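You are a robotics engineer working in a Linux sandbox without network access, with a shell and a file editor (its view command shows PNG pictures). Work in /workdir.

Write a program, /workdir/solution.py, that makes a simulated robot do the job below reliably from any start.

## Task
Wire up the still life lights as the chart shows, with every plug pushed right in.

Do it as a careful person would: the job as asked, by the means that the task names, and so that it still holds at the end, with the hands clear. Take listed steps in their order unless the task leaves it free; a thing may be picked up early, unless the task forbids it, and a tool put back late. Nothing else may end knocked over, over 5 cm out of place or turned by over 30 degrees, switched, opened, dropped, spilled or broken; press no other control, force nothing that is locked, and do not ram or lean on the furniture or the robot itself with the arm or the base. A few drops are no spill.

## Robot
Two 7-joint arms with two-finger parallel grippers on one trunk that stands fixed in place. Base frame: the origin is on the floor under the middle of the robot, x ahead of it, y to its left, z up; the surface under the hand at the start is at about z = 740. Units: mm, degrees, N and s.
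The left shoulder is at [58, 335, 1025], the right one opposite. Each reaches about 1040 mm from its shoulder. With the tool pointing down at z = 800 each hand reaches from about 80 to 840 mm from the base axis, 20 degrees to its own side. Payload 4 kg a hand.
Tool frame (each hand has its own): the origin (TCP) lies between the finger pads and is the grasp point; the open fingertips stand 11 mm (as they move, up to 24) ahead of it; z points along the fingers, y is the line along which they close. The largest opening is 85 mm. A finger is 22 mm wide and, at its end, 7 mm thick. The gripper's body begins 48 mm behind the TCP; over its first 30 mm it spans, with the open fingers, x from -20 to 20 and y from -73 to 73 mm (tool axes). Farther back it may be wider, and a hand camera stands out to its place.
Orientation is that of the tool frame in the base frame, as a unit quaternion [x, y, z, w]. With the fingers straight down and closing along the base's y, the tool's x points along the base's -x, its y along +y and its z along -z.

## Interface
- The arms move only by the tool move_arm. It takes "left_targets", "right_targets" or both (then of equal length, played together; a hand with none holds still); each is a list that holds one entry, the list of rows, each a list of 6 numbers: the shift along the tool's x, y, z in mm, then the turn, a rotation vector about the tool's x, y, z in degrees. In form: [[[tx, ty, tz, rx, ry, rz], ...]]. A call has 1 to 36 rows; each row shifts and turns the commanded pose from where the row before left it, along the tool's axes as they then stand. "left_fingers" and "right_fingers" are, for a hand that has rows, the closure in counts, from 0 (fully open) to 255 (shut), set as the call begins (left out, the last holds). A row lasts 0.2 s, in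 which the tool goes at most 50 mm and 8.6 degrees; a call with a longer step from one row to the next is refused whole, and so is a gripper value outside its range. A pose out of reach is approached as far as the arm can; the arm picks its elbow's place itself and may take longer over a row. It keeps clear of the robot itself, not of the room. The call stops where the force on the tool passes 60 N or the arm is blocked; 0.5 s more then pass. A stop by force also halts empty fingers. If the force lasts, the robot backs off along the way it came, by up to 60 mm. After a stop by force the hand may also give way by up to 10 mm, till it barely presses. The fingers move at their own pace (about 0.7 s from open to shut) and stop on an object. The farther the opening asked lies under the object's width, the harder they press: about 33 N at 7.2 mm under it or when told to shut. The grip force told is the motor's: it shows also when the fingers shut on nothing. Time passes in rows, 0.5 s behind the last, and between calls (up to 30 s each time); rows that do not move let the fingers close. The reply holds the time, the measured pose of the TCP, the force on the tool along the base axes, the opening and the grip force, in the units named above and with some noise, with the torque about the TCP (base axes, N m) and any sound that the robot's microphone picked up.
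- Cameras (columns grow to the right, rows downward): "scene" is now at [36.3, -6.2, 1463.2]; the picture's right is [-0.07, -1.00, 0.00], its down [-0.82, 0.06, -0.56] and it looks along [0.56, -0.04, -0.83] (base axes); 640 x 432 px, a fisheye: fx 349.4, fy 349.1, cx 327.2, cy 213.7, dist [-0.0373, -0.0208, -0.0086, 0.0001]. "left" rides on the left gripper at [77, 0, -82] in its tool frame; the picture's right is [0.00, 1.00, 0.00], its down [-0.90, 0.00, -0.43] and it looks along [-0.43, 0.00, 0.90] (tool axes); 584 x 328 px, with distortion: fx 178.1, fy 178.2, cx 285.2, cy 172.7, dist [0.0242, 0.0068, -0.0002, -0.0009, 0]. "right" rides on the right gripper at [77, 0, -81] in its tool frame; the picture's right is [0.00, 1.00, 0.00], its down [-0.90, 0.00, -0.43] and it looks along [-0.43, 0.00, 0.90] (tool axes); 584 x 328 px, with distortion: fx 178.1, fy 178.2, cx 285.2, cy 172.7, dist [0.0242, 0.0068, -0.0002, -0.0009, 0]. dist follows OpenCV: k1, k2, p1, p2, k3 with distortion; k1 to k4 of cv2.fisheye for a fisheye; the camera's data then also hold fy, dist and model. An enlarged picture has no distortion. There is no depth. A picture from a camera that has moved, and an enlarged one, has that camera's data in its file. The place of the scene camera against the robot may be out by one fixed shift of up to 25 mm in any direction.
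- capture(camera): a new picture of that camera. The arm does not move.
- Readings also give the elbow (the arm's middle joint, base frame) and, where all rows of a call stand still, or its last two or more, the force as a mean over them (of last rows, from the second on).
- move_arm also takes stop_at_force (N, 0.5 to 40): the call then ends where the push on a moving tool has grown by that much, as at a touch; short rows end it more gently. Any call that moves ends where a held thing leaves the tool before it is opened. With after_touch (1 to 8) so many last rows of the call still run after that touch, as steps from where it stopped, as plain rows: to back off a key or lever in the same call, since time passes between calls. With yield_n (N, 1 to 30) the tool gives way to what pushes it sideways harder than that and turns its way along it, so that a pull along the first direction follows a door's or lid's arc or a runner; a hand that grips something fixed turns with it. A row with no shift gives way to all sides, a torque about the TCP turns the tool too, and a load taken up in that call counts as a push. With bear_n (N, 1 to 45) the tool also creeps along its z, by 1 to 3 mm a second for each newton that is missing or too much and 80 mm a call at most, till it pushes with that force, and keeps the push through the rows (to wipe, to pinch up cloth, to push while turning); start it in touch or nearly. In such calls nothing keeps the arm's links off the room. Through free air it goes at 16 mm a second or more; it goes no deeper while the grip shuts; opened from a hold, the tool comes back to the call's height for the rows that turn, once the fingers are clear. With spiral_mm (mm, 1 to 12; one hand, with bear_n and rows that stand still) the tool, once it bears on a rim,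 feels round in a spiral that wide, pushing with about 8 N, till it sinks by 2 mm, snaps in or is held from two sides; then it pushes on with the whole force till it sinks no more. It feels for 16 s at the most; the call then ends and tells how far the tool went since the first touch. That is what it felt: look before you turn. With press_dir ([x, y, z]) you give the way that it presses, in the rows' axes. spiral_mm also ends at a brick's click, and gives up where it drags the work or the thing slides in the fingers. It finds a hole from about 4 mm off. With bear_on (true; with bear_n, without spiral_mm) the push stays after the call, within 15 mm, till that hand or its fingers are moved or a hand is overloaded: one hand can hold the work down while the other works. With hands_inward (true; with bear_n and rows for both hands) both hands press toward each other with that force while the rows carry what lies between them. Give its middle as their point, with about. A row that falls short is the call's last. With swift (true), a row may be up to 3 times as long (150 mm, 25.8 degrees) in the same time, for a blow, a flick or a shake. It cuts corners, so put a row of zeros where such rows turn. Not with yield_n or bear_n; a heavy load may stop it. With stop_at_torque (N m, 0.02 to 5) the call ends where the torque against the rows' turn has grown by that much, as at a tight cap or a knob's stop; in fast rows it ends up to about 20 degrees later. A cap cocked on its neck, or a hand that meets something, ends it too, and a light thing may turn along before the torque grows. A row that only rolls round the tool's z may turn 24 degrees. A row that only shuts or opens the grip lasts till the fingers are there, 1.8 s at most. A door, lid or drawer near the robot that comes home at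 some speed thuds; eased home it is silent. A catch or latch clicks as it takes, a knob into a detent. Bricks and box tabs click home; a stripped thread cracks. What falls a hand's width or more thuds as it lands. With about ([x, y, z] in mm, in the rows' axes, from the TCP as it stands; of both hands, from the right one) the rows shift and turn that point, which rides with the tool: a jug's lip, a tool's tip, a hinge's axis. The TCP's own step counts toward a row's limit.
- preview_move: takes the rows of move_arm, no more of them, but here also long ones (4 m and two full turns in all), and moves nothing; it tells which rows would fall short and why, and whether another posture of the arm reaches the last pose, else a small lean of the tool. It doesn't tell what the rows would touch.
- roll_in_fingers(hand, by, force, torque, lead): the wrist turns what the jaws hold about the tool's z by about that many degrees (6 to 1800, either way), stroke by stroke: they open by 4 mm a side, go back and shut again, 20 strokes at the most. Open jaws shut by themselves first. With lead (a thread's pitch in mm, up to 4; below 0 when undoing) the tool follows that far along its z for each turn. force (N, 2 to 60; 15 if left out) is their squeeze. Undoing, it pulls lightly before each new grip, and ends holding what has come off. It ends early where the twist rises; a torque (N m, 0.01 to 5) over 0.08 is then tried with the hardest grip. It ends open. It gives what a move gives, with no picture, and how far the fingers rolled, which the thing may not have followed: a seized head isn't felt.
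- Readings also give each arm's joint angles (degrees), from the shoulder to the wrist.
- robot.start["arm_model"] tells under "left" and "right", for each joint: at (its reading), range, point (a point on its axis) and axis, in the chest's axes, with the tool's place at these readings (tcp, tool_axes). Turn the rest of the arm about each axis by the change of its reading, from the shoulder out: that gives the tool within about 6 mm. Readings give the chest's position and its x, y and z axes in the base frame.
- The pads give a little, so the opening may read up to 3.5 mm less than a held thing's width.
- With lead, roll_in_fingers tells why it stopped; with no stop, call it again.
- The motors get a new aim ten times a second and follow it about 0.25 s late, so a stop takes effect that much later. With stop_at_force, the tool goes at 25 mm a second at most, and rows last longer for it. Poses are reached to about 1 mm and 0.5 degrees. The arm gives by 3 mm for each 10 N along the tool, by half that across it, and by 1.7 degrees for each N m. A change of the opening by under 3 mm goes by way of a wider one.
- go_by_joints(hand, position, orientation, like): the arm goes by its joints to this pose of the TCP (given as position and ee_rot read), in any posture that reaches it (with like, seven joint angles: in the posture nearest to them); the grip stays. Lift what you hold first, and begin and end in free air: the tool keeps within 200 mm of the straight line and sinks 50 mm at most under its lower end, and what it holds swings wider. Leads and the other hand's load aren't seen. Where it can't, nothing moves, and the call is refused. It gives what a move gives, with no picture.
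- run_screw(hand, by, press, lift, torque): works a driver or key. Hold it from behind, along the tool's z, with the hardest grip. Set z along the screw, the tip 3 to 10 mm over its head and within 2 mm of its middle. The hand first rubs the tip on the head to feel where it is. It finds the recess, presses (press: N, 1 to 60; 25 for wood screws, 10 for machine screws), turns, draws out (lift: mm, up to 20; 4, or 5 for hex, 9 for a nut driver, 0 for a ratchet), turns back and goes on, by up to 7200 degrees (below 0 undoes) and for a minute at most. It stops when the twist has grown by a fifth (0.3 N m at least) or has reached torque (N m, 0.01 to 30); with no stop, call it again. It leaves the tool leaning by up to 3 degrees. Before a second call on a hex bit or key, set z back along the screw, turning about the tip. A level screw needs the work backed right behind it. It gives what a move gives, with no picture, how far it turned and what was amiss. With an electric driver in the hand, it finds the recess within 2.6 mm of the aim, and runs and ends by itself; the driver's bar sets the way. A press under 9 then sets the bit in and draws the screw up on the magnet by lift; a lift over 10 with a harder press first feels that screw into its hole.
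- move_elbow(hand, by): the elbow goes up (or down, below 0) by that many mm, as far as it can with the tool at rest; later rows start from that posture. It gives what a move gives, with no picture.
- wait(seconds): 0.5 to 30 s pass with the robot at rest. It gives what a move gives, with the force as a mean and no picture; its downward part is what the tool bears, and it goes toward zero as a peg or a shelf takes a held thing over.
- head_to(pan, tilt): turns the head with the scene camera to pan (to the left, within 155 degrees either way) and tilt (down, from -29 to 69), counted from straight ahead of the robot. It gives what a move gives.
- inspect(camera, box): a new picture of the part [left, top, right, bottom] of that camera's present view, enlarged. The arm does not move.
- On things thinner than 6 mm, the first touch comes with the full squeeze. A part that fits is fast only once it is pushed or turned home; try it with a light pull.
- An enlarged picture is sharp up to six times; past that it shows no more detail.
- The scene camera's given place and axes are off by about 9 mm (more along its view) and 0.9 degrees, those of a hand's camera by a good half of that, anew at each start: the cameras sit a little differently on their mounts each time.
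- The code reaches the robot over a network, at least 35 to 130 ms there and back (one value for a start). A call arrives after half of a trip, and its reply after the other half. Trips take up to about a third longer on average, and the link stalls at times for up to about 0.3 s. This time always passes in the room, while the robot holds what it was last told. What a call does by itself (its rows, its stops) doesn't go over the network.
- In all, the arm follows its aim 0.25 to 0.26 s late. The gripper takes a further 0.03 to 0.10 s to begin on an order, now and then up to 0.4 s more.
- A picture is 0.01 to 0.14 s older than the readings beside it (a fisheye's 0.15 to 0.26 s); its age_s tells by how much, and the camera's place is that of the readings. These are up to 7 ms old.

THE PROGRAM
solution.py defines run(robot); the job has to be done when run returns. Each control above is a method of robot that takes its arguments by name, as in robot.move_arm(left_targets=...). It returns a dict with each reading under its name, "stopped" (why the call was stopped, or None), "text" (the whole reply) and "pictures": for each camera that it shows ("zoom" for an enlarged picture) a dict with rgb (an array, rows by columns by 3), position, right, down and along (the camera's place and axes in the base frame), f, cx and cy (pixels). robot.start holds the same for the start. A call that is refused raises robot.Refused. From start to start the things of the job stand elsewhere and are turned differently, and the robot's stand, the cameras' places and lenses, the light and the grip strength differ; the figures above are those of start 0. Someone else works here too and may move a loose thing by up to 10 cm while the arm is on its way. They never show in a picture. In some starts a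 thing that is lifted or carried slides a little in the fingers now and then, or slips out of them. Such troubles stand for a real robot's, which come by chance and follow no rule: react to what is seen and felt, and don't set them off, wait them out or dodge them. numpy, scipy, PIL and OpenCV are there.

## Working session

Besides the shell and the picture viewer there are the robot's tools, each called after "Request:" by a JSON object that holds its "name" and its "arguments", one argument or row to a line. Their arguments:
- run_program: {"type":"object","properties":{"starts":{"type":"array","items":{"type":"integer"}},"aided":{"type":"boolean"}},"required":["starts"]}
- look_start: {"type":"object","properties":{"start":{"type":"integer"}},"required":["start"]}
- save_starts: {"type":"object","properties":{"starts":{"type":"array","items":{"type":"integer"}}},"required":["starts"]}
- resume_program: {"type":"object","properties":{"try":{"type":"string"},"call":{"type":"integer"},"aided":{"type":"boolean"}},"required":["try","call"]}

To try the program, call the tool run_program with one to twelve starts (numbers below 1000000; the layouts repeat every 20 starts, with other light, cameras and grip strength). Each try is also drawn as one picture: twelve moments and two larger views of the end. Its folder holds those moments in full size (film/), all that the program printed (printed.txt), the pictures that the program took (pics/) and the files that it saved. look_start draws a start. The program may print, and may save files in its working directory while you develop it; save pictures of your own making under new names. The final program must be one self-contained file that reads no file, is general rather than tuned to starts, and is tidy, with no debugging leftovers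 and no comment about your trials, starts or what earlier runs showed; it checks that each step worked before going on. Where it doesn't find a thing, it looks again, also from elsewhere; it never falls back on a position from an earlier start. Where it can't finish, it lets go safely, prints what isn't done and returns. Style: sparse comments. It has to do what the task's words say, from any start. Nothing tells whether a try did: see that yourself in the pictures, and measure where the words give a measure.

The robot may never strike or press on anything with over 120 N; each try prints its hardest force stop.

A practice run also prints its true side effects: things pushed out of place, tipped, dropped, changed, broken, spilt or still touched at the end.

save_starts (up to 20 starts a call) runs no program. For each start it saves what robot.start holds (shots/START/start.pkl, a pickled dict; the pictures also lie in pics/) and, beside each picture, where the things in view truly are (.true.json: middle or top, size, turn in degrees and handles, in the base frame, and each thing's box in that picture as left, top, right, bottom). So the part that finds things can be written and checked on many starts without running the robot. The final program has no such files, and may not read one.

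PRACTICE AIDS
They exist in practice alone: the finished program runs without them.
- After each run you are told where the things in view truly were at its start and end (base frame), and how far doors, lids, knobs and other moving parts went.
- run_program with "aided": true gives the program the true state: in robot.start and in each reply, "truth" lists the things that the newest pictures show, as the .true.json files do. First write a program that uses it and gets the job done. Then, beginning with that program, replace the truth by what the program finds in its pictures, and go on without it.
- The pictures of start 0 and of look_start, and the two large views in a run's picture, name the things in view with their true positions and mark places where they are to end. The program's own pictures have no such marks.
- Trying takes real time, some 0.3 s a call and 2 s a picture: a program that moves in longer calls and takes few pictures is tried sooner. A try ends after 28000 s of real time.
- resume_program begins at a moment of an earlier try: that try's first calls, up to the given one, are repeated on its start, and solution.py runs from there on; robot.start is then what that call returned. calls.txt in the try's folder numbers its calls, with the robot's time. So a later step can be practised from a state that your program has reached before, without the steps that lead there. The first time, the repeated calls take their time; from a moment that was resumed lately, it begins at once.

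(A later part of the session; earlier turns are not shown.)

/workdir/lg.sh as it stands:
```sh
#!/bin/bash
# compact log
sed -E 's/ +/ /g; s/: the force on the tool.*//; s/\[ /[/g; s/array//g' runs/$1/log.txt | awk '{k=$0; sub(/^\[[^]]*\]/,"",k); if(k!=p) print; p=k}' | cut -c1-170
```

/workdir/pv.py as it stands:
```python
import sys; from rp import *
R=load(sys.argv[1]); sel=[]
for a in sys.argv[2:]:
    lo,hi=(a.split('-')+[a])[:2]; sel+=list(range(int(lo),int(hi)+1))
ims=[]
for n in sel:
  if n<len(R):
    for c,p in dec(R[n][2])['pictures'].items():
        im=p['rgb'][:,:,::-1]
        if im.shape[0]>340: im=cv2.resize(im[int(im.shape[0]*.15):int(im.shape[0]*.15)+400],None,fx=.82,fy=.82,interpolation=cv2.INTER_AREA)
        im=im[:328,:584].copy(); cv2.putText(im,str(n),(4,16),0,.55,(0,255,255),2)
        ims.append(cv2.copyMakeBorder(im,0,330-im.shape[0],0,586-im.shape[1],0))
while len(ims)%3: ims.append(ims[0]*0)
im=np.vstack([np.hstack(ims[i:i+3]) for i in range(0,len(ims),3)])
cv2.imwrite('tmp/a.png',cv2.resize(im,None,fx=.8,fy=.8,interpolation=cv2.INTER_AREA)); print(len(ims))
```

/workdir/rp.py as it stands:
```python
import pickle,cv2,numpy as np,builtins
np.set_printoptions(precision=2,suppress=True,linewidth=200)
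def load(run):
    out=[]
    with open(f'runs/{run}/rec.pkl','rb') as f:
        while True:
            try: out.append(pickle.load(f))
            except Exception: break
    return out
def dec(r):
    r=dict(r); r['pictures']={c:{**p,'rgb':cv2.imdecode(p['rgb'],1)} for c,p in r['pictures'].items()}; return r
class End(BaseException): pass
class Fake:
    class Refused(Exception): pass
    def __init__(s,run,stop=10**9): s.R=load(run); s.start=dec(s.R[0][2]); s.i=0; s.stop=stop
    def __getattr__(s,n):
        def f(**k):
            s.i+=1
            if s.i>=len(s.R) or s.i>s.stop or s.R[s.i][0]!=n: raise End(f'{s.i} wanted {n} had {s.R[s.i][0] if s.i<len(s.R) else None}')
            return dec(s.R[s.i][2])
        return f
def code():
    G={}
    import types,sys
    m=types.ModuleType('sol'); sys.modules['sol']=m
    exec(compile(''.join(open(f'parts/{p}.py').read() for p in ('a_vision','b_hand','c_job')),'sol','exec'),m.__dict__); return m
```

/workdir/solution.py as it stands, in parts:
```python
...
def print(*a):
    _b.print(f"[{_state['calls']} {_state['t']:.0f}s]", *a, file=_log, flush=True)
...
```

Request:
{"name": "run_program", "arguments": {
  "starts": [0,27,31,35],
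  "aided": true
}}

```text
start 0: the program ran to its end; ended at 651 s after 393 calls; force stops 0; side effects: none; picture: runs/012_start0/film.png
truly, at the start (base frame, mm): green lead middle [513.0, 130.0, 742.0]; green plug middle [584.0, 214.0, 746.0], turned -54.0 degrees; green plug middle [613.0, 173.0, 746.0], turned -48.0 degrees; white lead middle [497.0, 35.0, 744.0]; white plug middle [609.0, 33.0, 746.0], turned -100.0 degrees; white plug middle [595.0, -14.0, 746.0], turned -106.0 degrees; black lead middle [488.0, -139.0, 742.0]; black plug middle [570.0, -65.0, 746.0], turned -61.0 degrees; black plug middle [594.0, -109.0, 746.0], turned -61.0 degrees; yellow lead middle [425.0, -266.0, 740.0]; yellow plug middle [528.0, -230.0, 746.0], turned -84.0 degrees; yellow plug middle [533.0, -278.0, 746.0], turned -84.0 degrees; cream spotlight middle [749.0, -290.0, 807.0], turned -90.0 degrees; red spotlight middle [732.0, 306.0, 807.0], turned -89.0 degrees; blue spotlight middle [750.0, -185.0, 807.0], turned -90.0 degrees; battery pack middle [735.0, 190.0, 782.0], turned -90.0 degrees
truly, at the end (base frame, mm): green lead middle [566.0, -152.0, 759.0]; green plug middle [659.0, -22.0, 780.0], turned -94.0 degrees; green plug middle [670.0, -289.0, 780.0], turned -91.0 degrees; white lead middle [557.0, -123.0, 757.0]; white plug middle [671.0, -180.0, 780.0], turned 89.0 degrees; white plug middle [654.0, -71.0, 779.0], turned 85.0 degrees; black lead middle [569.0, 162.0, 776.0]; black plug middle [670.0, 78.0, 780.0], turned -96.0 degrees; black plug middle [672.0, 190.0, 780.0], turned 89.0 degrees; yellow lead middle [571.0, 184.0, 790.0]; yellow plug middle [665.0, 28.0, 780.0], turned -96.0 degrees; yellow plug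 middle [656.0, 312.0, 780.0], turned 91.0 degrees

start 27: the program ran to its end; ended at 853 s after 519 calls; force stops 0; side effects: none; picture: runs/012_start27/film.png
truly, at the start (base frame, mm): green lead middle [430.0, 265.0, 742.0]; green plug middle [525.0, 321.0, 746.0], turned -73.0 degrees; green plug middle [540.0, 273.0, 746.0], turned -73.0 degrees; white lead middle [375.0, 76.0, 744.0]; white plug middle [471.0, 130.0, 746.0], turned -74.0 degrees; white plug middle [484.0, 82.0, 746.0], turned -74.0 degrees; black lead middle [356.0, -47.0, 743.0]; black plug middle [464.0, -33.0, 746.0], turned -97.0 degrees; black plug middle [462.0, -84.0, 747.0], turned -99.0 degrees; yellow lead middle [375.0, -129.0, 743.0]; yellow plug middle [477.0, -173.0, 746.0], turned -125.0 degrees; yellow plug middle [447.0, -214.0, 746.0], turned -127.0 degrees; cream spotlight middle [649.0, -290.0, 807.0], turned -90.0 degrees; blue spotlight middle [649.0, -183.0, 807.0], turned -89.0 degrees; battery pack middle [617.0, 181.0, 782.0], turned -83.0 degrees; lamp dimmer middle [629.0, -1.0, 777.0], turned -91.0 degrees
truly, at the end (base frame, mm): green lead middle [470.0, -158.0, 758.0]; green plug middle [573.0, -27.0, 780.0], turned -89.0 degrees; green plug middle [572.0, -289.0, 780.0], turned -91.0 degrees; white lead middle [481.0, -174.0, 773.0]; white plug middle [571.0, -180.0, 780.0], turned 91.0 degrees; white plug middle [572.0, -77.0, 780.0], turned -89.0 degrees; black lead middle [478.0, 138.0, 763.0]; black plug middle [573.0, 74.0, 780.0], turned -90.0 degrees; black plug middle [554.0, 173.0, 780.0], turned -83.0 degrees; yellow lead middle [475.0, 163.0, 765.0]; yellow plug middle [573.0, 24.0, 780.0], turned 89.0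 degrees; yellow plug middle [569.0, 308.0, 780.0], turned 93.0 degrees

start 31: the program ran to its end; ended at 781 s after 471 calls; force stops 0; side effects: none; picture: runs/012_start31/film.png
truly, at the start (base frame, mm): green lead middle [314.0, 202.0, 739.0]; green plug middle [420.0, 175.0, 746.0], turned -117.0 degrees; green plug middle [398.0, 132.0, 746.0], turned -117.0 degrees; white lead middle [371.0, -115.0, 744.0]; white plug middle [443.0, -36.0, 746.0], turned -57.0 degrees; white plug middle [482.0, -80.0, 746.0], turned -61.0 degrees; black lead middle [400.0, -216.0, 742.0]; black plug middle [510.0, -216.0, 746.0], turned -103.0 degrees; black plug middle [498.0, -265.0, 746.0], turned -103.0 degrees; yellow lead middle [315.0, -319.0, 737.0]; yellow plug middle [424.0, -309.0, 746.0], turned -94.0 degrees; yellow plug middle [420.0, -353.0, 746.0], turned -99.0 degrees; blue spotlight middle [650.0, -284.0, 807.0], turned -90.0 degrees; cream spotlight middle [649.0, -390.0, 807.0], turned -90.0 degrees; battery pack middle [626.0, 88.0, 782.0], turned -85.0 degrees; red spotlight middle [637.0, 215.0, 807.0], turned -86.0 degrees
truly, at the end (base frame, mm): green lead middle [477.0, -277.0, 769.0]; green plug middle [571.0, -389.0, 780.0], turned 88.0 degrees; green plug middle [572.0, -125.0, 780.0], turned -90.0 degrees; white lead middle [463.0, -227.0, 757.0]; white plug middle [571.0, -175.0, 780.0], turned -90.0 degrees; white plug middle [570.0, -280.0, 780.0], turned -89.0 degrees; black lead middle [483.0, 44.0, 763.0]; black plug middle [573.0, -25.0, 780.0], turned -90.0 degrees; black plug middle [562.0, 82.0, 780.0], turned -85.0 degrees; yellow lead middle [471.0, 66.0, 763.0]; yellow plug middle [571.0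, -74.0, 780.0], turned 90.0 degrees; yellow plug middle [561.0, 216.0, 780.0], turned 95.0 degrees

start 35: the program ran to its end; ended at 1075 s after 674 calls; force stops 0; side effects: none; picture: runs/012_start35/film.png
truly, at the start (base frame, mm): green lead middle [308.0, 279.0, 742.0]; green plug middle [407.0, 328.0, 746.0], turned -77.0 degrees; green plug middle [418.0, 279.0, 746.0], turned -77.0 degrees; white lead middle [315.0, 27.0, 742.0]; white plug middle [422.0, 52.0, 746.0], turned -91.0 degrees; white plug middle [423.0, 2.0, 746.0], turned -90.0 degrees; black lead middle [310.0, -48.0, 744.0]; black plug middle [414.0, -103.0, 746.0], turned -131.0 degrees; black plug middle [370.0, -129.0, 746.0], turned -123.0 degrees; yellow lead middle [315.0, -300.0, 742.0]; yellow plug middle [392.0, -221.0, 746.0], turned -58.0 degrees; yellow plug middle [418.0, -263.0, 746.0], turned -58.0 degrees; battery pack middle [516.0, 188.0, 782.0], turned -90.0 degrees; blue spotlight middle [550.0, -184.0, 807.0], turned -90.0 degrees; cream spotlight middle [549.0, -290.0, 807.0], turned -90.0 degrees; red spotlight middle [546.0, 303.0, 807.0], turned -90.0 degrees
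truly, at the end (base frame, mm): green lead middle [371.0, -159.0, 759.0]; green plug middle [472.0, -31.0, 780.0], turned -88.0 degrees; green plug middle [472.0, -290.0, 780.0], turned -91.0 degrees; white lead middle [365.0, -131.0, 756.0]; white plug middle [473.0, -81.0, 780.0], turned -90.0 degrees; white plug middle [472.0, -180.0, 780.0], turned -90.0 degrees; black lead middle [380.0, 151.0, 765.0]; black plug middle [473.0, 70.0, 780.0], turned -91.0 degrees; black plug middle [452.0, 188.0, 780.0], turned -91.0 degrees; yellow lead middle [376.0, 166.0, 763.0]; yellow plug middle [471.0, 311.0, 780.0], turned -91.0 degrees; yellow plug middle [472.0, 20.0, 780.0], turned -91.0 degrees
```

```bash
cd /workdir; ./lg.sh 012_start0 | grep -v -E "ring off|rings"; for s in 27 31 35; do echo == $s; ./lg.sh 012_start$s | grep -E "TROUBLE|CLEAR|BRING|CONNECT|aside|pop|thud|reach|refused|left the|blocked" | tr '\n' ' ' | sed 's/\] /]/g'; echo; done
```

```text
[19 26s] calib 4 [-0.7 2.1 3.4 0.4 -0.3 -0.3] [676.4 2.8 780. ] -5.7 0.23
[31 50s] calib 4 [3.6 -1.5 4.6 -0.5 -0. 0. ] [676.3 2.3 780. ] -5.6 0.20
[36 57s] CLEAR yellow
[36 57s] yellow plugs [(([-146., -277.]), 6, 1.28), (([-152., -230.]), 4, 1.28)]
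[37 57s] right takes [-146. -277.] skew 0 cost -33
[41 66s] plug [-151.3 -280.3 6. ] yaw 6.2 pitch -1.3 misfit 0.09
[45 73s] grasp off [-0.5 1.4 -0.3] force [0. -1.1 0.9] width 12.9
[53 97s] > stopped in row 11 (right hand)
[60 105s] CLEAR black
[60 105s] black plugs [(([-87., -109.]), 28, 1.27), (([-111., -66.]), 28, 1.26)]
[61 105s] right takes [-87. -109.] skew 0 cost -11
[65 115s] plug [-91.1 -110.7 6.1] yaw 28.8 pitch -0.8 misfit 0.08
[70 123s] grasp off [0.6 -1.1 0.4] force [-0.4 0.3 0.2] width 12.8
[78 148s] > stopped in row 10 (right hand)
[85 155s] BRING white
[87 155s] white plugs [(([-72., 29.]), -10, 1.29), (([-86., -18.]), -16, 1.29)]
[88 155s] right takes [-86. -18.] skew 0 cost -4
[92 165s] plug [-90.9 -16.8 6.9] yaw -15.7 pitch -2.3 misfit 0.07
[97 173s] grasp off [-1.2 1.5 0.1] force [0.9 0.2 0.2] width 12.9
[99 175s] landing [-115. -201.8]
[110 202s] > stopped in row 4 (right hand)
[110 202s] push [-9.4 1. 0.7] force [-0.2 0. 0.4]
[111 204s] TROUBLE the white plug did not go into 3
[113 208s] aside at [-100.2 -68.3 6.5]
[124 225s] CONNECT white
[124 225s] white plugs [(([-93., -62.]), 22, 1.29), (([-112., -194.]), -12, 1.28)]
[127 225s] right takes [-93. -62.] skew 0 cost -10
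[131 235s] plug [-96.5 -62.8 5.6] yaw 21.2 pitch -1.6 misfit 0.04
[136 244s] grasp off [-0.6 0. 0.1] force [0.6 -0.6 -0.4] width 13.2
[150 265s] push [-7.3 0.4 -0.4] force [-1. -0.4 -0.4]
[151 267s] > heard: snap
[151 267s] push [-0.4 0. -0.1] force [-6.7 -0.7 1.8]
[158 276s] CONNECT white
[158 276s] white plugs [(([-110., -192.]), -32, 1.29)]
[161 276s] right takes [-110. -192.] skew 0 cost -22
[165 285s] plug [-114.8 -193.2 6.3] yaw -32.8 pitch -1.2 misfit 0.06
[170 293s] grasp off [-0.1 -0.6 -0.5] force [0.1 0. 0.6] width 12.5
[180 309s] push [-6.8 -0.1 -0.1] force [-2.6 -0.5 0.4]
[181 311s] > heard: snap
[181 311s] push [-0.2 -0.4 0.1] force [-6.8 -0.9 1.9]
[188 319s] BRING green
[190 319s] green plugs [(([-69., 168.]), 40, 1.29), (([-97., 209.]), 36, 1.27)]
[191 319s] left takes [-97. 209.] skew 0 cost -19
[195 327s] plug [-101. 212.9 7.2] yaw 35.8 pitch -2.8 misfit 0.07
[201 337s] grasp off [1.1 0.9 -0.5] force [0.3 0.4 -0.5] width 12.8
[203 338s] landing [-115. -309.7]
[215 369s] push [-7.2 0.3 -0.6] force [-2. -1.1 0.3]
[216 370s] > heard: snap
[216 370s] push [-0.6 -0.5 -0.3] force [-8.2 1.2 1.2]
[223 378s] CONNECT green
[223 378s] green plugs [(([-102., -276.]), -70, 1.29)]
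[226 378s] right takes [-102. -276.] skew 0 cost -24
[230 387s] plug [-105.2 -277.8 6. ] yaw -70.9 pitch -1.4 misfit 0.07
[235 394s] grasp off [0.7 -0.1 0.2] force [0.9 -0.4 1.1] width 12.8
[246 413s] push [-6.7 0.6 0.4] force [-2. 1.1 2.3]
[247 414s] > heard: snap
[247 414s] push [-1. 0.5 0.7] force [-6.8 0.8 2.6]
[254 422s] BRING black
[256 422s] black plugs [(([-73., -482.]), 6, 1.26), (([-119., -462.]), 0, 1.24)]
[257 422s] right takes [-119. -462.] skew 0 cost -21
[261 432s] plug [-124.8 -467.6 6.4] yaw 1.7 pitch -0.8 misfit 0.09
[266 440s] grasp off [0.8 1.6 0.3] force [0.9 -1. 0.2] width 12.7
[268 441s] landing [-115. 205.6]
[283 477s] push [-7.3 1.1 -0.5] force [-3.5 -1. 2.2]
[284 479s] push [-0.7 0.8 0.5] force [-6.5 -0.9 3.2]
[285 480s] > heard: snap
[285 480s] push [1. 0.5 0.7] force [-7.2 -1.3 2.9]
[292 492s] CONNECT black
[292 492s] black plugs [(([-133., 199.]), 50, 1.23)]
[295 492s] left takes [-133. 199.] skew 0 cost -21
[299 500s] plug [-136.3 203. 6.8] yaw 50.3 pitch -1.1 misfit 0.08
[304 509s] grasp off [1.1 -1.5 -0.3] force [-0.5 0. 0.6] width 12.9
[316 528s] push [-7.3 -0.3 -0. ] force [-2.4 0.4 0.1]
[317 530s] push [-1.1 -0.6 0.1] force [-7.3 -0.6 1.3]
[318 531s] > heard: snap
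[318 531s] push [0.8 -0.4 0.3] force [-9. -0.1 2.8]
[325 538s] BRING yellow
[327 538s] yellow plugs [(([-123., -582.]), -16, 1.22), (([-72., -617.]), -14, 1.22)]
[328 538s] right takes [-123. -582.] skew 0 cost -11
[332 548s] plug [-130.1 -587.4 6.3] yaw -14.1 pitch -1.2 misfit 0.07
[337 556s] grasp off [0.7 -0.8 -0.1] force [-0.5 -0.2 0. ] width 12.8
[339 557s] landing [-129.8 324.3]
[351 590s] push [-6.9 0.6 -0.1] force [-1.8 1.1 -0.1]
[352 592s] push [-1.3 -0.1 0.2] force [-7. -1.2 1.6]
[353 593s] > heard: snap
[353 593s] push [1.1 0.1 0. ] force [-9.7 -2. 1.9]
[360 604s] CONNECT yellow
[360 604s] yellow plugs [(([-137., 270.]), 56, 1.28)]
[363 604s] left takes [-137. 270.] skew 0 cost -30
[367 613s] plug [-140.8 275.4 6.6] yaw 57.1 pitch -1.6 misfit 0.03
[373 622s] grasp off [-0.2 -0. -0.8] force [1.3 0.6 0.9] width 12.9
[385 641s] push [-7.5 -0.5 -0.8] force [-1.1 -1.3 -1.2]
[386 643s] > heard: snap
[386 643s] push [-0.9 -0.3 -0.6] force [-6.7 -2.1 2.2]
[393 651s] seated ['1', '2', '3', 'BLUE', 'CREAM', 'IN', 'OUT', 'RED']
== 27
[36 61s]CLEAR yellow [62 118s]CLEAR black [90 175s]BRING white [124 235s]CONNECT white [160 285s]BRING green [197 356s]CONNECT green [213 378s]aside at [-92. -290.4 6.5][222 392s]CONNECT green [254 438s]BRING black [289 503s]CONNECT black [325 553s]BRING yellow [353 608s]TROUBLE the yellow plug did not go into 1 [355 612s]aside at [-107.2 20.4 6.5][366 631s]CONNECT yellow [396 677s]TROUBLE the yellow plug did not go into 1 [398 681s]aside at [-127.2 22.5 6.5][409 695s]CONNECT yellow [437 737s]TROUBLE the yellow plug did not go into 1 [439 741s]aside at [-107.5 43.2 6.5][450 756s]CONNECT yellow [485 804s]CONNECT yellow 
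== 31
[11 17s]TROUBLE the left camera did not see the dimmer's sockets well [45 75s]CLEAR yellow [69 123s]CLEAR black [93 178s]BRING white [118 226s]TROUBLE the white plug did not go into 3 [120 230s]aside at [-90. -75.2 6.5][131 244s]CONNECT white [163 289s]CONNECT white [198 338s]BRING green [230 402s]CONNECT green [261 446s]BRING black [288 498s]TROUBLE the black plug did not go into IN [290 502s]aside at [-97.8 73.7 6.5][301 520s]CONNECT black [333 566s]CONNECT black [363 608s]BRING yellow [395 669s]TROUBLE the yellow plug did not go into 1 [397 673s]aside at [-98.6 21.2 6.5][408 691s]CONNECT yellow [442 740s]CONNECT yellow 
== 35
[36 60s]CLEAR yellow [63 116s]CLEAR black [88 170s]BRING white [128 236s]CONNECT white [165 289s]BRING green [199 352s]CONNECT green [224 392s]TROUBLE the green plug did not go into CREAM [226 396s]aside at [-103.7 -283.4 6.5][237 410s]CONNECT green [276 464s]BRING black [306 521s]TROUBLE the black plug did not go into IN [308 525s]aside at [-107.8 78.8 6.5][319 543s]CONNECT black [351 587s]CONNECT black [380 632s]TROUBLE the black plug did not go into OUT [382 636s]aside at [-107.9 188.4 6.5][393 650s]CONNECT black [432 704s]BRING yellow [464 766s]TROUBLE the yellow plug did not go into 1 [466 770s]aside at [-108.5 25.1 6.5][477 788s]CONNECT yellow [503 828s]TROUBLE the yellow plug did not go into 1 [505 832s]aside at [-148.5 23.2 6.5][516 847s]CONNECT yellow [548 895s]TROUBLE the yellow plug did not go into 1 [550 899s]aside at [-108.5 46.7 6.5][561 912s]CONNECT yellow [590 956s]TROUBLE the yellow plug did not go into 1 [592 960s]aside at [-128.5 21.7 6.5][603 974s]CONNECT yellow [637 1022s]CONNECT yellow 
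```

View /workdir/runs/012_start35/film.png

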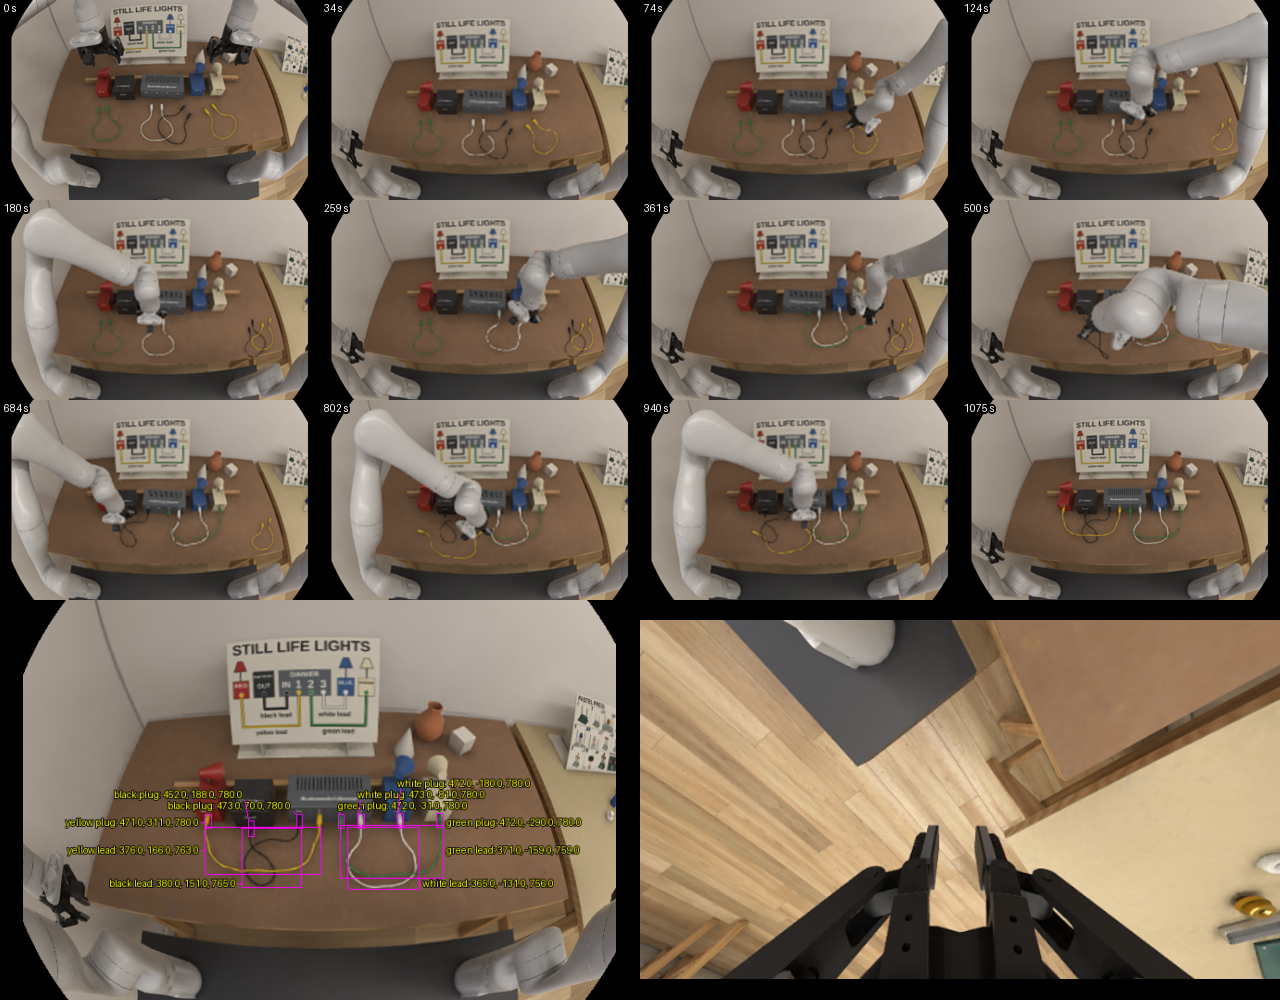

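```bash
cd /workdir && cp solution.py good_012.py && cat > t7.py <<'EOF'
from rp import *
import sys
for run in sys.argv[1:]:
    R=load(run); print('==',run)
    for i,(n,k,r) in enumerate(R):
        if n=='move_arm' and k.get('stop_at_force')==5 and R[i+1][1].get('stop_at_force')!=5:
            h='left' if 'left_targets' in k else 'right'
            rows=np.array(k[h+'_targets'][0])
            if abs(np.linalg.norm(rows[:,:3].sum(0))-7)<0.3 and r['stopped']:
                T=[t for t in R[i-1][2].get('truth',[]) or R[i-2][2].get('truth',[]) or R[i-3][2].get('truth',[]) if 'plug' in t['name']]
                p=np.array(r[h+'_position'])
                t=min(T,key=lambda t:np.linalg.norm(np.array(t['centre'])-p)) if T else None
                print(i,h,r['stopped'][8:200],'moved',p-R[i-1][2][h+'_position'],r[h+'_ft_force'], t and (t['centre'],t['yaw'],t['tilt']))
EOF
python t7.py 012_start0 012_start27 012_start31 012_start35 | cut -c1-330; ./lg.sh 012_start35 | sed -n '/BRING yellow/,$p' | grep -E "push|ring|plug \[|grasp" | head -40
```

```text
== 012_start0
110 right in row 4 (right hand): the force on the tool changed by as much as was asked; the commanded pose now lies on the row's line, as far along as the tool got moved [ 3.9 -0.6  0.6] [-0.2, 0.0, 0.4] ([642.0, -69.0, 779.0], -96.0, 90)
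== 012_start27
352 right in row 5 (right hand): the force on the tool changed by as much as was asked; the commanded pose now lies on the row's line, as far along as the tool got moved [ 4.1  0.7 -0.2] [-0.6, -0.6, 0.0] ([554.0, 7.0, 780.0], -87.0, 90)
== 012_start31
117 right in row 4 (right hand): the force on the tool changed by as much as was asked; the commanded pose now lies on the row's line, as far along as the tool got moved [4.  0.3 0.3] [0.7, 0.7, -0.3] ([558.0, -175.0, 780.0], -89.0, 90)
287 right in row 5 (right hand): the force on the tool changed by as much as was asked; the commanded pose now lies on the row's line, as far along as the tool got moved [5.3 0.2 0.5] [-2.1, -0.2, 1.2] ([558.0, -25.0, 778.0], -89.0, 86)
== 012_start35
223 right in row 4 (right hand): the force on the tool changed by as much as was asked; the commanded pose now lies on the row's line, as far along as the tool got moved [4.2 0.3 1. ] [0.1, 0.1, 0.6] ([458.0, -291.0, 778.0], -89.0, 91)
305 right in row 5 (right hand): the force on the tool changed by as much as was asked; the commanded pose now lies on the row's line, as far along as the tool got moved [ 4.6 -0.3  0.6] [0.9, 0.1, -0.5] ([448.0, 75.0, 780.0], -93.0, 90)
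379 left in row 4 (left hand): the force on the tool changed by as much as was asked; the commanded pose now lies on the row's line, as far along as the tool got moved [ 3.5 -0.3  0. ] [-0.7, -0.8, 1.5] ([440.0, 189.0, 780.0], -91.0, 90)
502 left in row 5 (left hand): the force on the tool changed by as much as was asked; the commanded pose now lies on the row's line, as far along as the tool got moved [ 4.5 -0.7 -0.7] [-0.2, 0.4, -0.6] ([448.0, 5.0, 780.0], -90.0, 90)
[439 713s] plug [-108.4 -554.5 6.6] yaw -29.1 pitch -1.5 misfit 0.05
[443 720s] grasp off [1.3 -1. -0.9] force [-0.5 1.1 1.1] width 12.8
[450 744s] dimmer [469.7 -15.5 780. ] yaw 0.2 rings []
[460 759s] push [-7.2 -0.4 -0.4] force [0.1 0.2 0. ]
[461 761s] push [-6.7 0.5 -1.6] force [-10.2 -0.3 2.5]
[462 762s] push [-6.6 0.7 -1.8] force [-14.4 -2. 3.8]
[463 763s] push [-3.1 1.6 -2.1] force [-12.9 1.9 0.4]
[484 797s] plug [-107.8 3.7 6.3] yaw -41.3 pitch -1.7 misfit 0.09
[490 807s] grasp off [1.1 0. 0.4] force [0.2 -0.5 -0.3] width 12.7
[495 815s] dimmer [475. -19.1 780. ] yaw 0.5 rings []
[502 826s] push [-8.2 -0.9 -0.5] force [-0.2 0.4 -0.6]
[523 856s] plug [-144.1 2. 6.1] yaw -19.6 pitch -2.2 misfit 0.09
[529 865s] grasp off [-0.7 1.6 -0.2] force [0.1 -0.3 -0.5] width 12.8
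[534 873s] dimmer [475. -18.8 780. ] yaw 0.5 rings []
[544 888s] push [-8.8 1. 0.2] force [-3.1 0.2 0.4]
[545 890s] push [-8.3 1.1 0.4] force [-18.4 3.1 5.9]
[546 891s] push [-5.5 0.6 -0.6] force [-16.4 1.2 3.2]
[547 892s] push [-0.8 -1.7 -1. ] force [-12.4 -2.6 1.2]
[568 921s] plug [-109.5 29.5 5.9] yaw -0.8 pitch -2.1 misfit 0.08
[572 928s] grasp off [-0.2 -0.2 -0.9] force [0.7 0.8 0.1] width 12.9
[577 936s] dimmer [482.9 -20. 780. ] yaw 3.5 rings []
[586 949s] push [-7.7 -0.8 -0.2] force [-2.1 0.1 0.7]
[587 951s] push [-7.2 -0.8 0.1] force [-14.9 1.1 4.7]
[588 952s] push [-4.2 -2.7 -1.4] force [-15.3 -0.5 2. ]
[589 954s] push [-4.1 -2.9 -1.5] force [-18.3 -0.3 3.2]
[610 982s] plug [-124.7 7.8 4.8] yaw -8.6 pitch -1.4 misfit 0.05
[615 990s] grasp off [0.6 0.7 -0.9] force [-0.1 0. 0.4] width 12.8
[620 998s] dimmer [485.1 -5.2 780. ] yaw 0.0 rings ['1']
[625 1005s] ring off [0.3 0.4 0. ]
[628 1010s] push [-6.7 -0.7 0.1] force [-2.4 -0.1 -0.1]
[629 1012s] push [-3.2 -0.5 0.1] force [-7.8 1.4 0.3]
[630 1013s] push [0.1 -0.6 0.2] force [-6.5 0.6 -0.8]
[644 1031s] plug [-127.4 239.2 7.4] yaw 63.4 pitch -2.4 misfit 0.05
[650 1040s] grasp off [0.5 0.6 -0.7] force [0.3 -0.4 0.3] width 12.6
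[655 1049s] red spotlight [483.9 310.5 780. ] yaw -1.0 rings ['RED']
[659 1055s] ring off [0.3 0.4 0. ]
[665 1064s] push [-6.5 -0.2 -1.3] force [-3.3 -0.7 -3.6]
[666 1066s] push [-0.9 -0.3 -1.3] force [-6.7 -1.6 0.4]
[667 1067s] push [0.7 -0.1 -1.1] force [-9.3 0.3 0.9]
```

```bash
cd /workdir && python - <<'EOF'
from rp import *
R=load('012_start35')
print([ (i,k.get('camera')) for i,(n,k,r) in enumerate(R) if n=='inspect' and 440<i<630 and k['camera']!='scene'])
EOF
./lg.sh 012_start27 | sed -n '/BRING yellow/,$p' | grep -E "ring" ; ./lg.sh 012_start31 | grep -E "rings|calib"; python pv.py 012_start35 445 450 456 495 500 534 577 620 625
```

```text
[(445, 'right'), (450, 'right'), (454, 'right'), (482, 'left'), (484, 'left'), (492, 'left'), (495, 'left'), (500, 'left'), (521, 'left'), (523, 'left'), (531, 'left'), (534, 'left'), (538, 'left'), (566, 'left'), (568, 'left'), (574, 'left'), (577, 'left'), (583, 'left'), (608, 'left'), (610, 'left'), (617, 'left'), (620, 'left'), (625, 'left')]
[345 595s] dimmer [582.5 -16.5 780. ] yaw 2.8 rings []
[386 661s] dimmer [581.7 -16.5 780. ] yaw 2.0 rings []
[426 720s] dimmer [585.7 -16.7 780. ] yaw 3.5 rings []
[469 783s] dimmer [586.6 -1.7 780. ] yaw 0.0 rings ['1']
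[472 787s] ring off [0.3 0.6 0. ]
[503 832s] red spotlight [584. 309.1 780. ] yaw 3.5 rings ['RED']
[507 837s] ring off [-0.3 0.6 0. ]
[11 17s] calib 0 [0. 0. 0. 0. 0. 0.] [555. -95. 780.] 0.0 inf
[28 43s] calib 4 [3.1 -1.8 8.6 0.4 0. 0.4] [584.1 -100.2 780. ] -0.4 0.21
[40 67s] calib 4 [0.9 -4.9 -1.7 -0.3 0.5 -0.1] [584. -99.9 780. ] 0.2 0.25
[112 216s] dimmer [583.6 -100.2 780. ] yaw 0.2 rings ['IN', '1', '2', '3']
[148 269s] dimmer [583.5 -100.1 780. ] yaw 0.2 rings ['IN', '1', '2', '3']
[180 314s] blue spotlight [584.1 -280.1 780. ] yaw 1.0 rings ['BLUE']
[216 377s] dimmer [584.1 -100.2 780. ] yaw -0.3 rings ['IN', '1', '2']
[247 428s] cream spotlight [584.3 -389.7 780. ] yaw -1.0 rings ['CREAM']
[280 484s] dimmer [584.3 -100.2 780. ] yaw 0.2 rings ['IN', '1']
[319 547s] dimmer [584.5 -100.3 780. ] yaw 0.2 rings ['IN', '1']
[349 590s] battery [575.2 83.2 780. ] yaw 4.5 rings ['OUT']
[382 649s] dimmer [585.7 -118.2 780. ] yaw 5.2 rings []
[427 719s] dimmer [584.8 -99.9 780. ] yaw 0.0 rings ['1']
[458 764s] red spotlight [574.6 217.5 780. ] yaw 4.5 rings ['RED']
9
```

View /workdir/tmp/a.png

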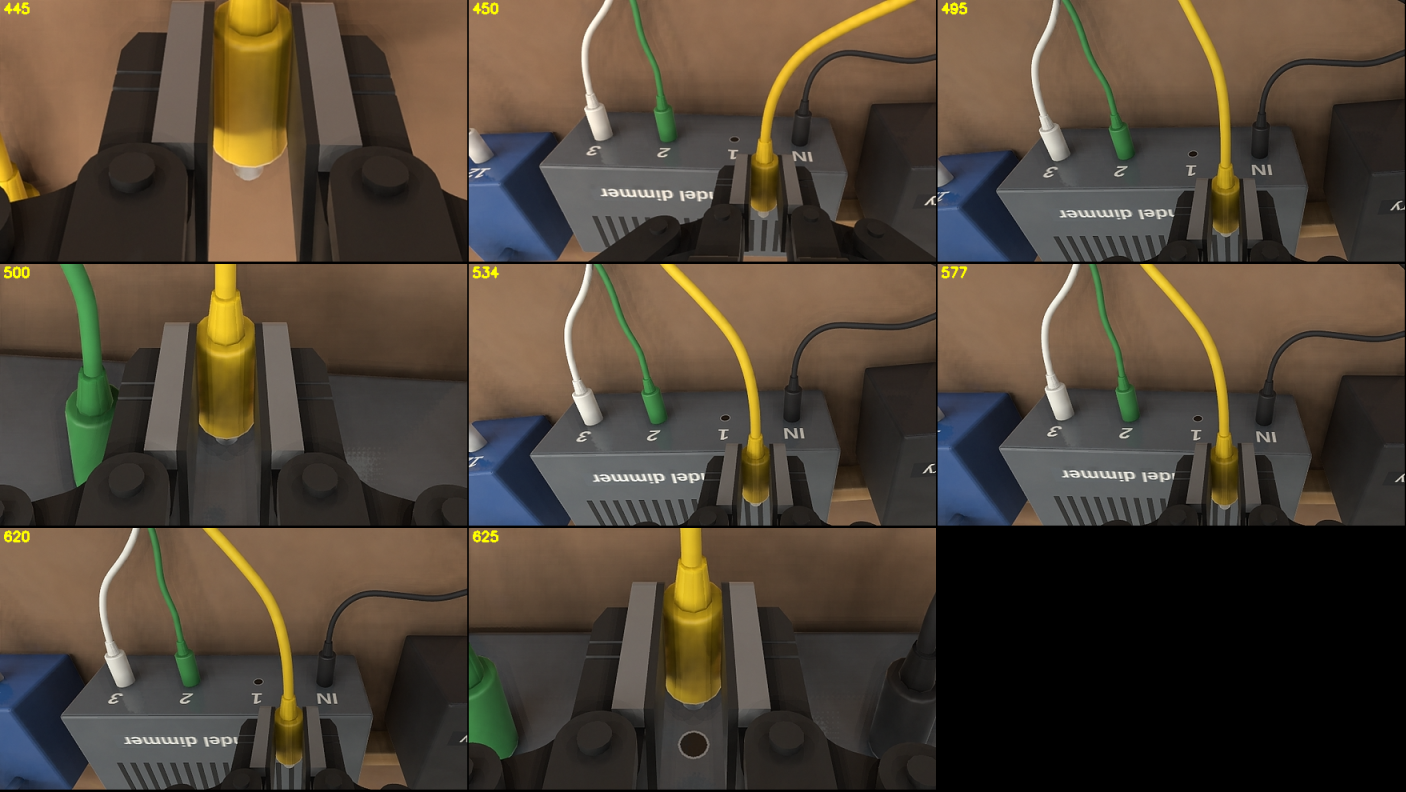

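```bash
cd /workdir && python - <<'EOF'
from rp import *
R=load('012_start31')
print([ (i,k.get('camera')) for i,(n,k,r) in enumerate(R) if n=='inspect' and i<42])
print([ (i,n,r.get('time')) for i,(n,k,r) in enumerate(R) if i<16])
for run in ('012_start0','012_start27','012_start31','012_start35'):
    R=load(run); E=np.array([r['left_elbow']+r['right_elbow'] for n,k,r in R if 'left_elbow' in r]); print(E.min(0),E.max(0))
EOF
python pv.py 012_start31 11 20-28 32-36
```

```text
[(7, 'scene'), (8, 'scene'), (9, 'scene'), (11, 'left'), (16, 'scene'), (17, 'scene'), (18, 'scene'), (20, 'left'), (22, 'left'), (24, 'left'), (26, 'left'), (28, 'left'), (32, 'right'), (34, 'right'), (36, 'right'), (38, 'right'), (40, 'right')]
[(0, 'start', 0.0), (1, 'capture', None), (2, 'capture', None), (3, 'go_by_joints', 4.2), (4, 'go_by_joints', 9.1), (5, 'head_to', 10.2), (6, 'capture', None), (7, 'inspect', None), (8, 'inspect', None), (9, 'inspect', None), (10, 'move_arm', 17.3), (11, 'inspect', None), (12, 'move_arm', 19.0), (13, 'move_arm', 19.7), (14, 'move_arm', 23.1), (15, 'go_by_joints', 25.0)]
[  10.8  170.1 1223.6  -17.5 -596.7 1167.3] [ 407.5  441.8 1446.7  442.4  -42.3 1448.1]
[-122.9   76.8 1284.4 -127.4 -691.6 1207.7] [ 371.3  428.5 1447.1  371.8  -40.6 1448.5]
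[ -94.1   19.4 1232.3 -136.8 -683.3 1213.6] [ 370.5  345.1 1446.8  391.4  -72.4 1448.5]
[-235.5   80.  1316.3 -185.5 -727.6 1167.4] [ 332.4  416.5 1449.4  339.3  -26.  1447. ]
9
```

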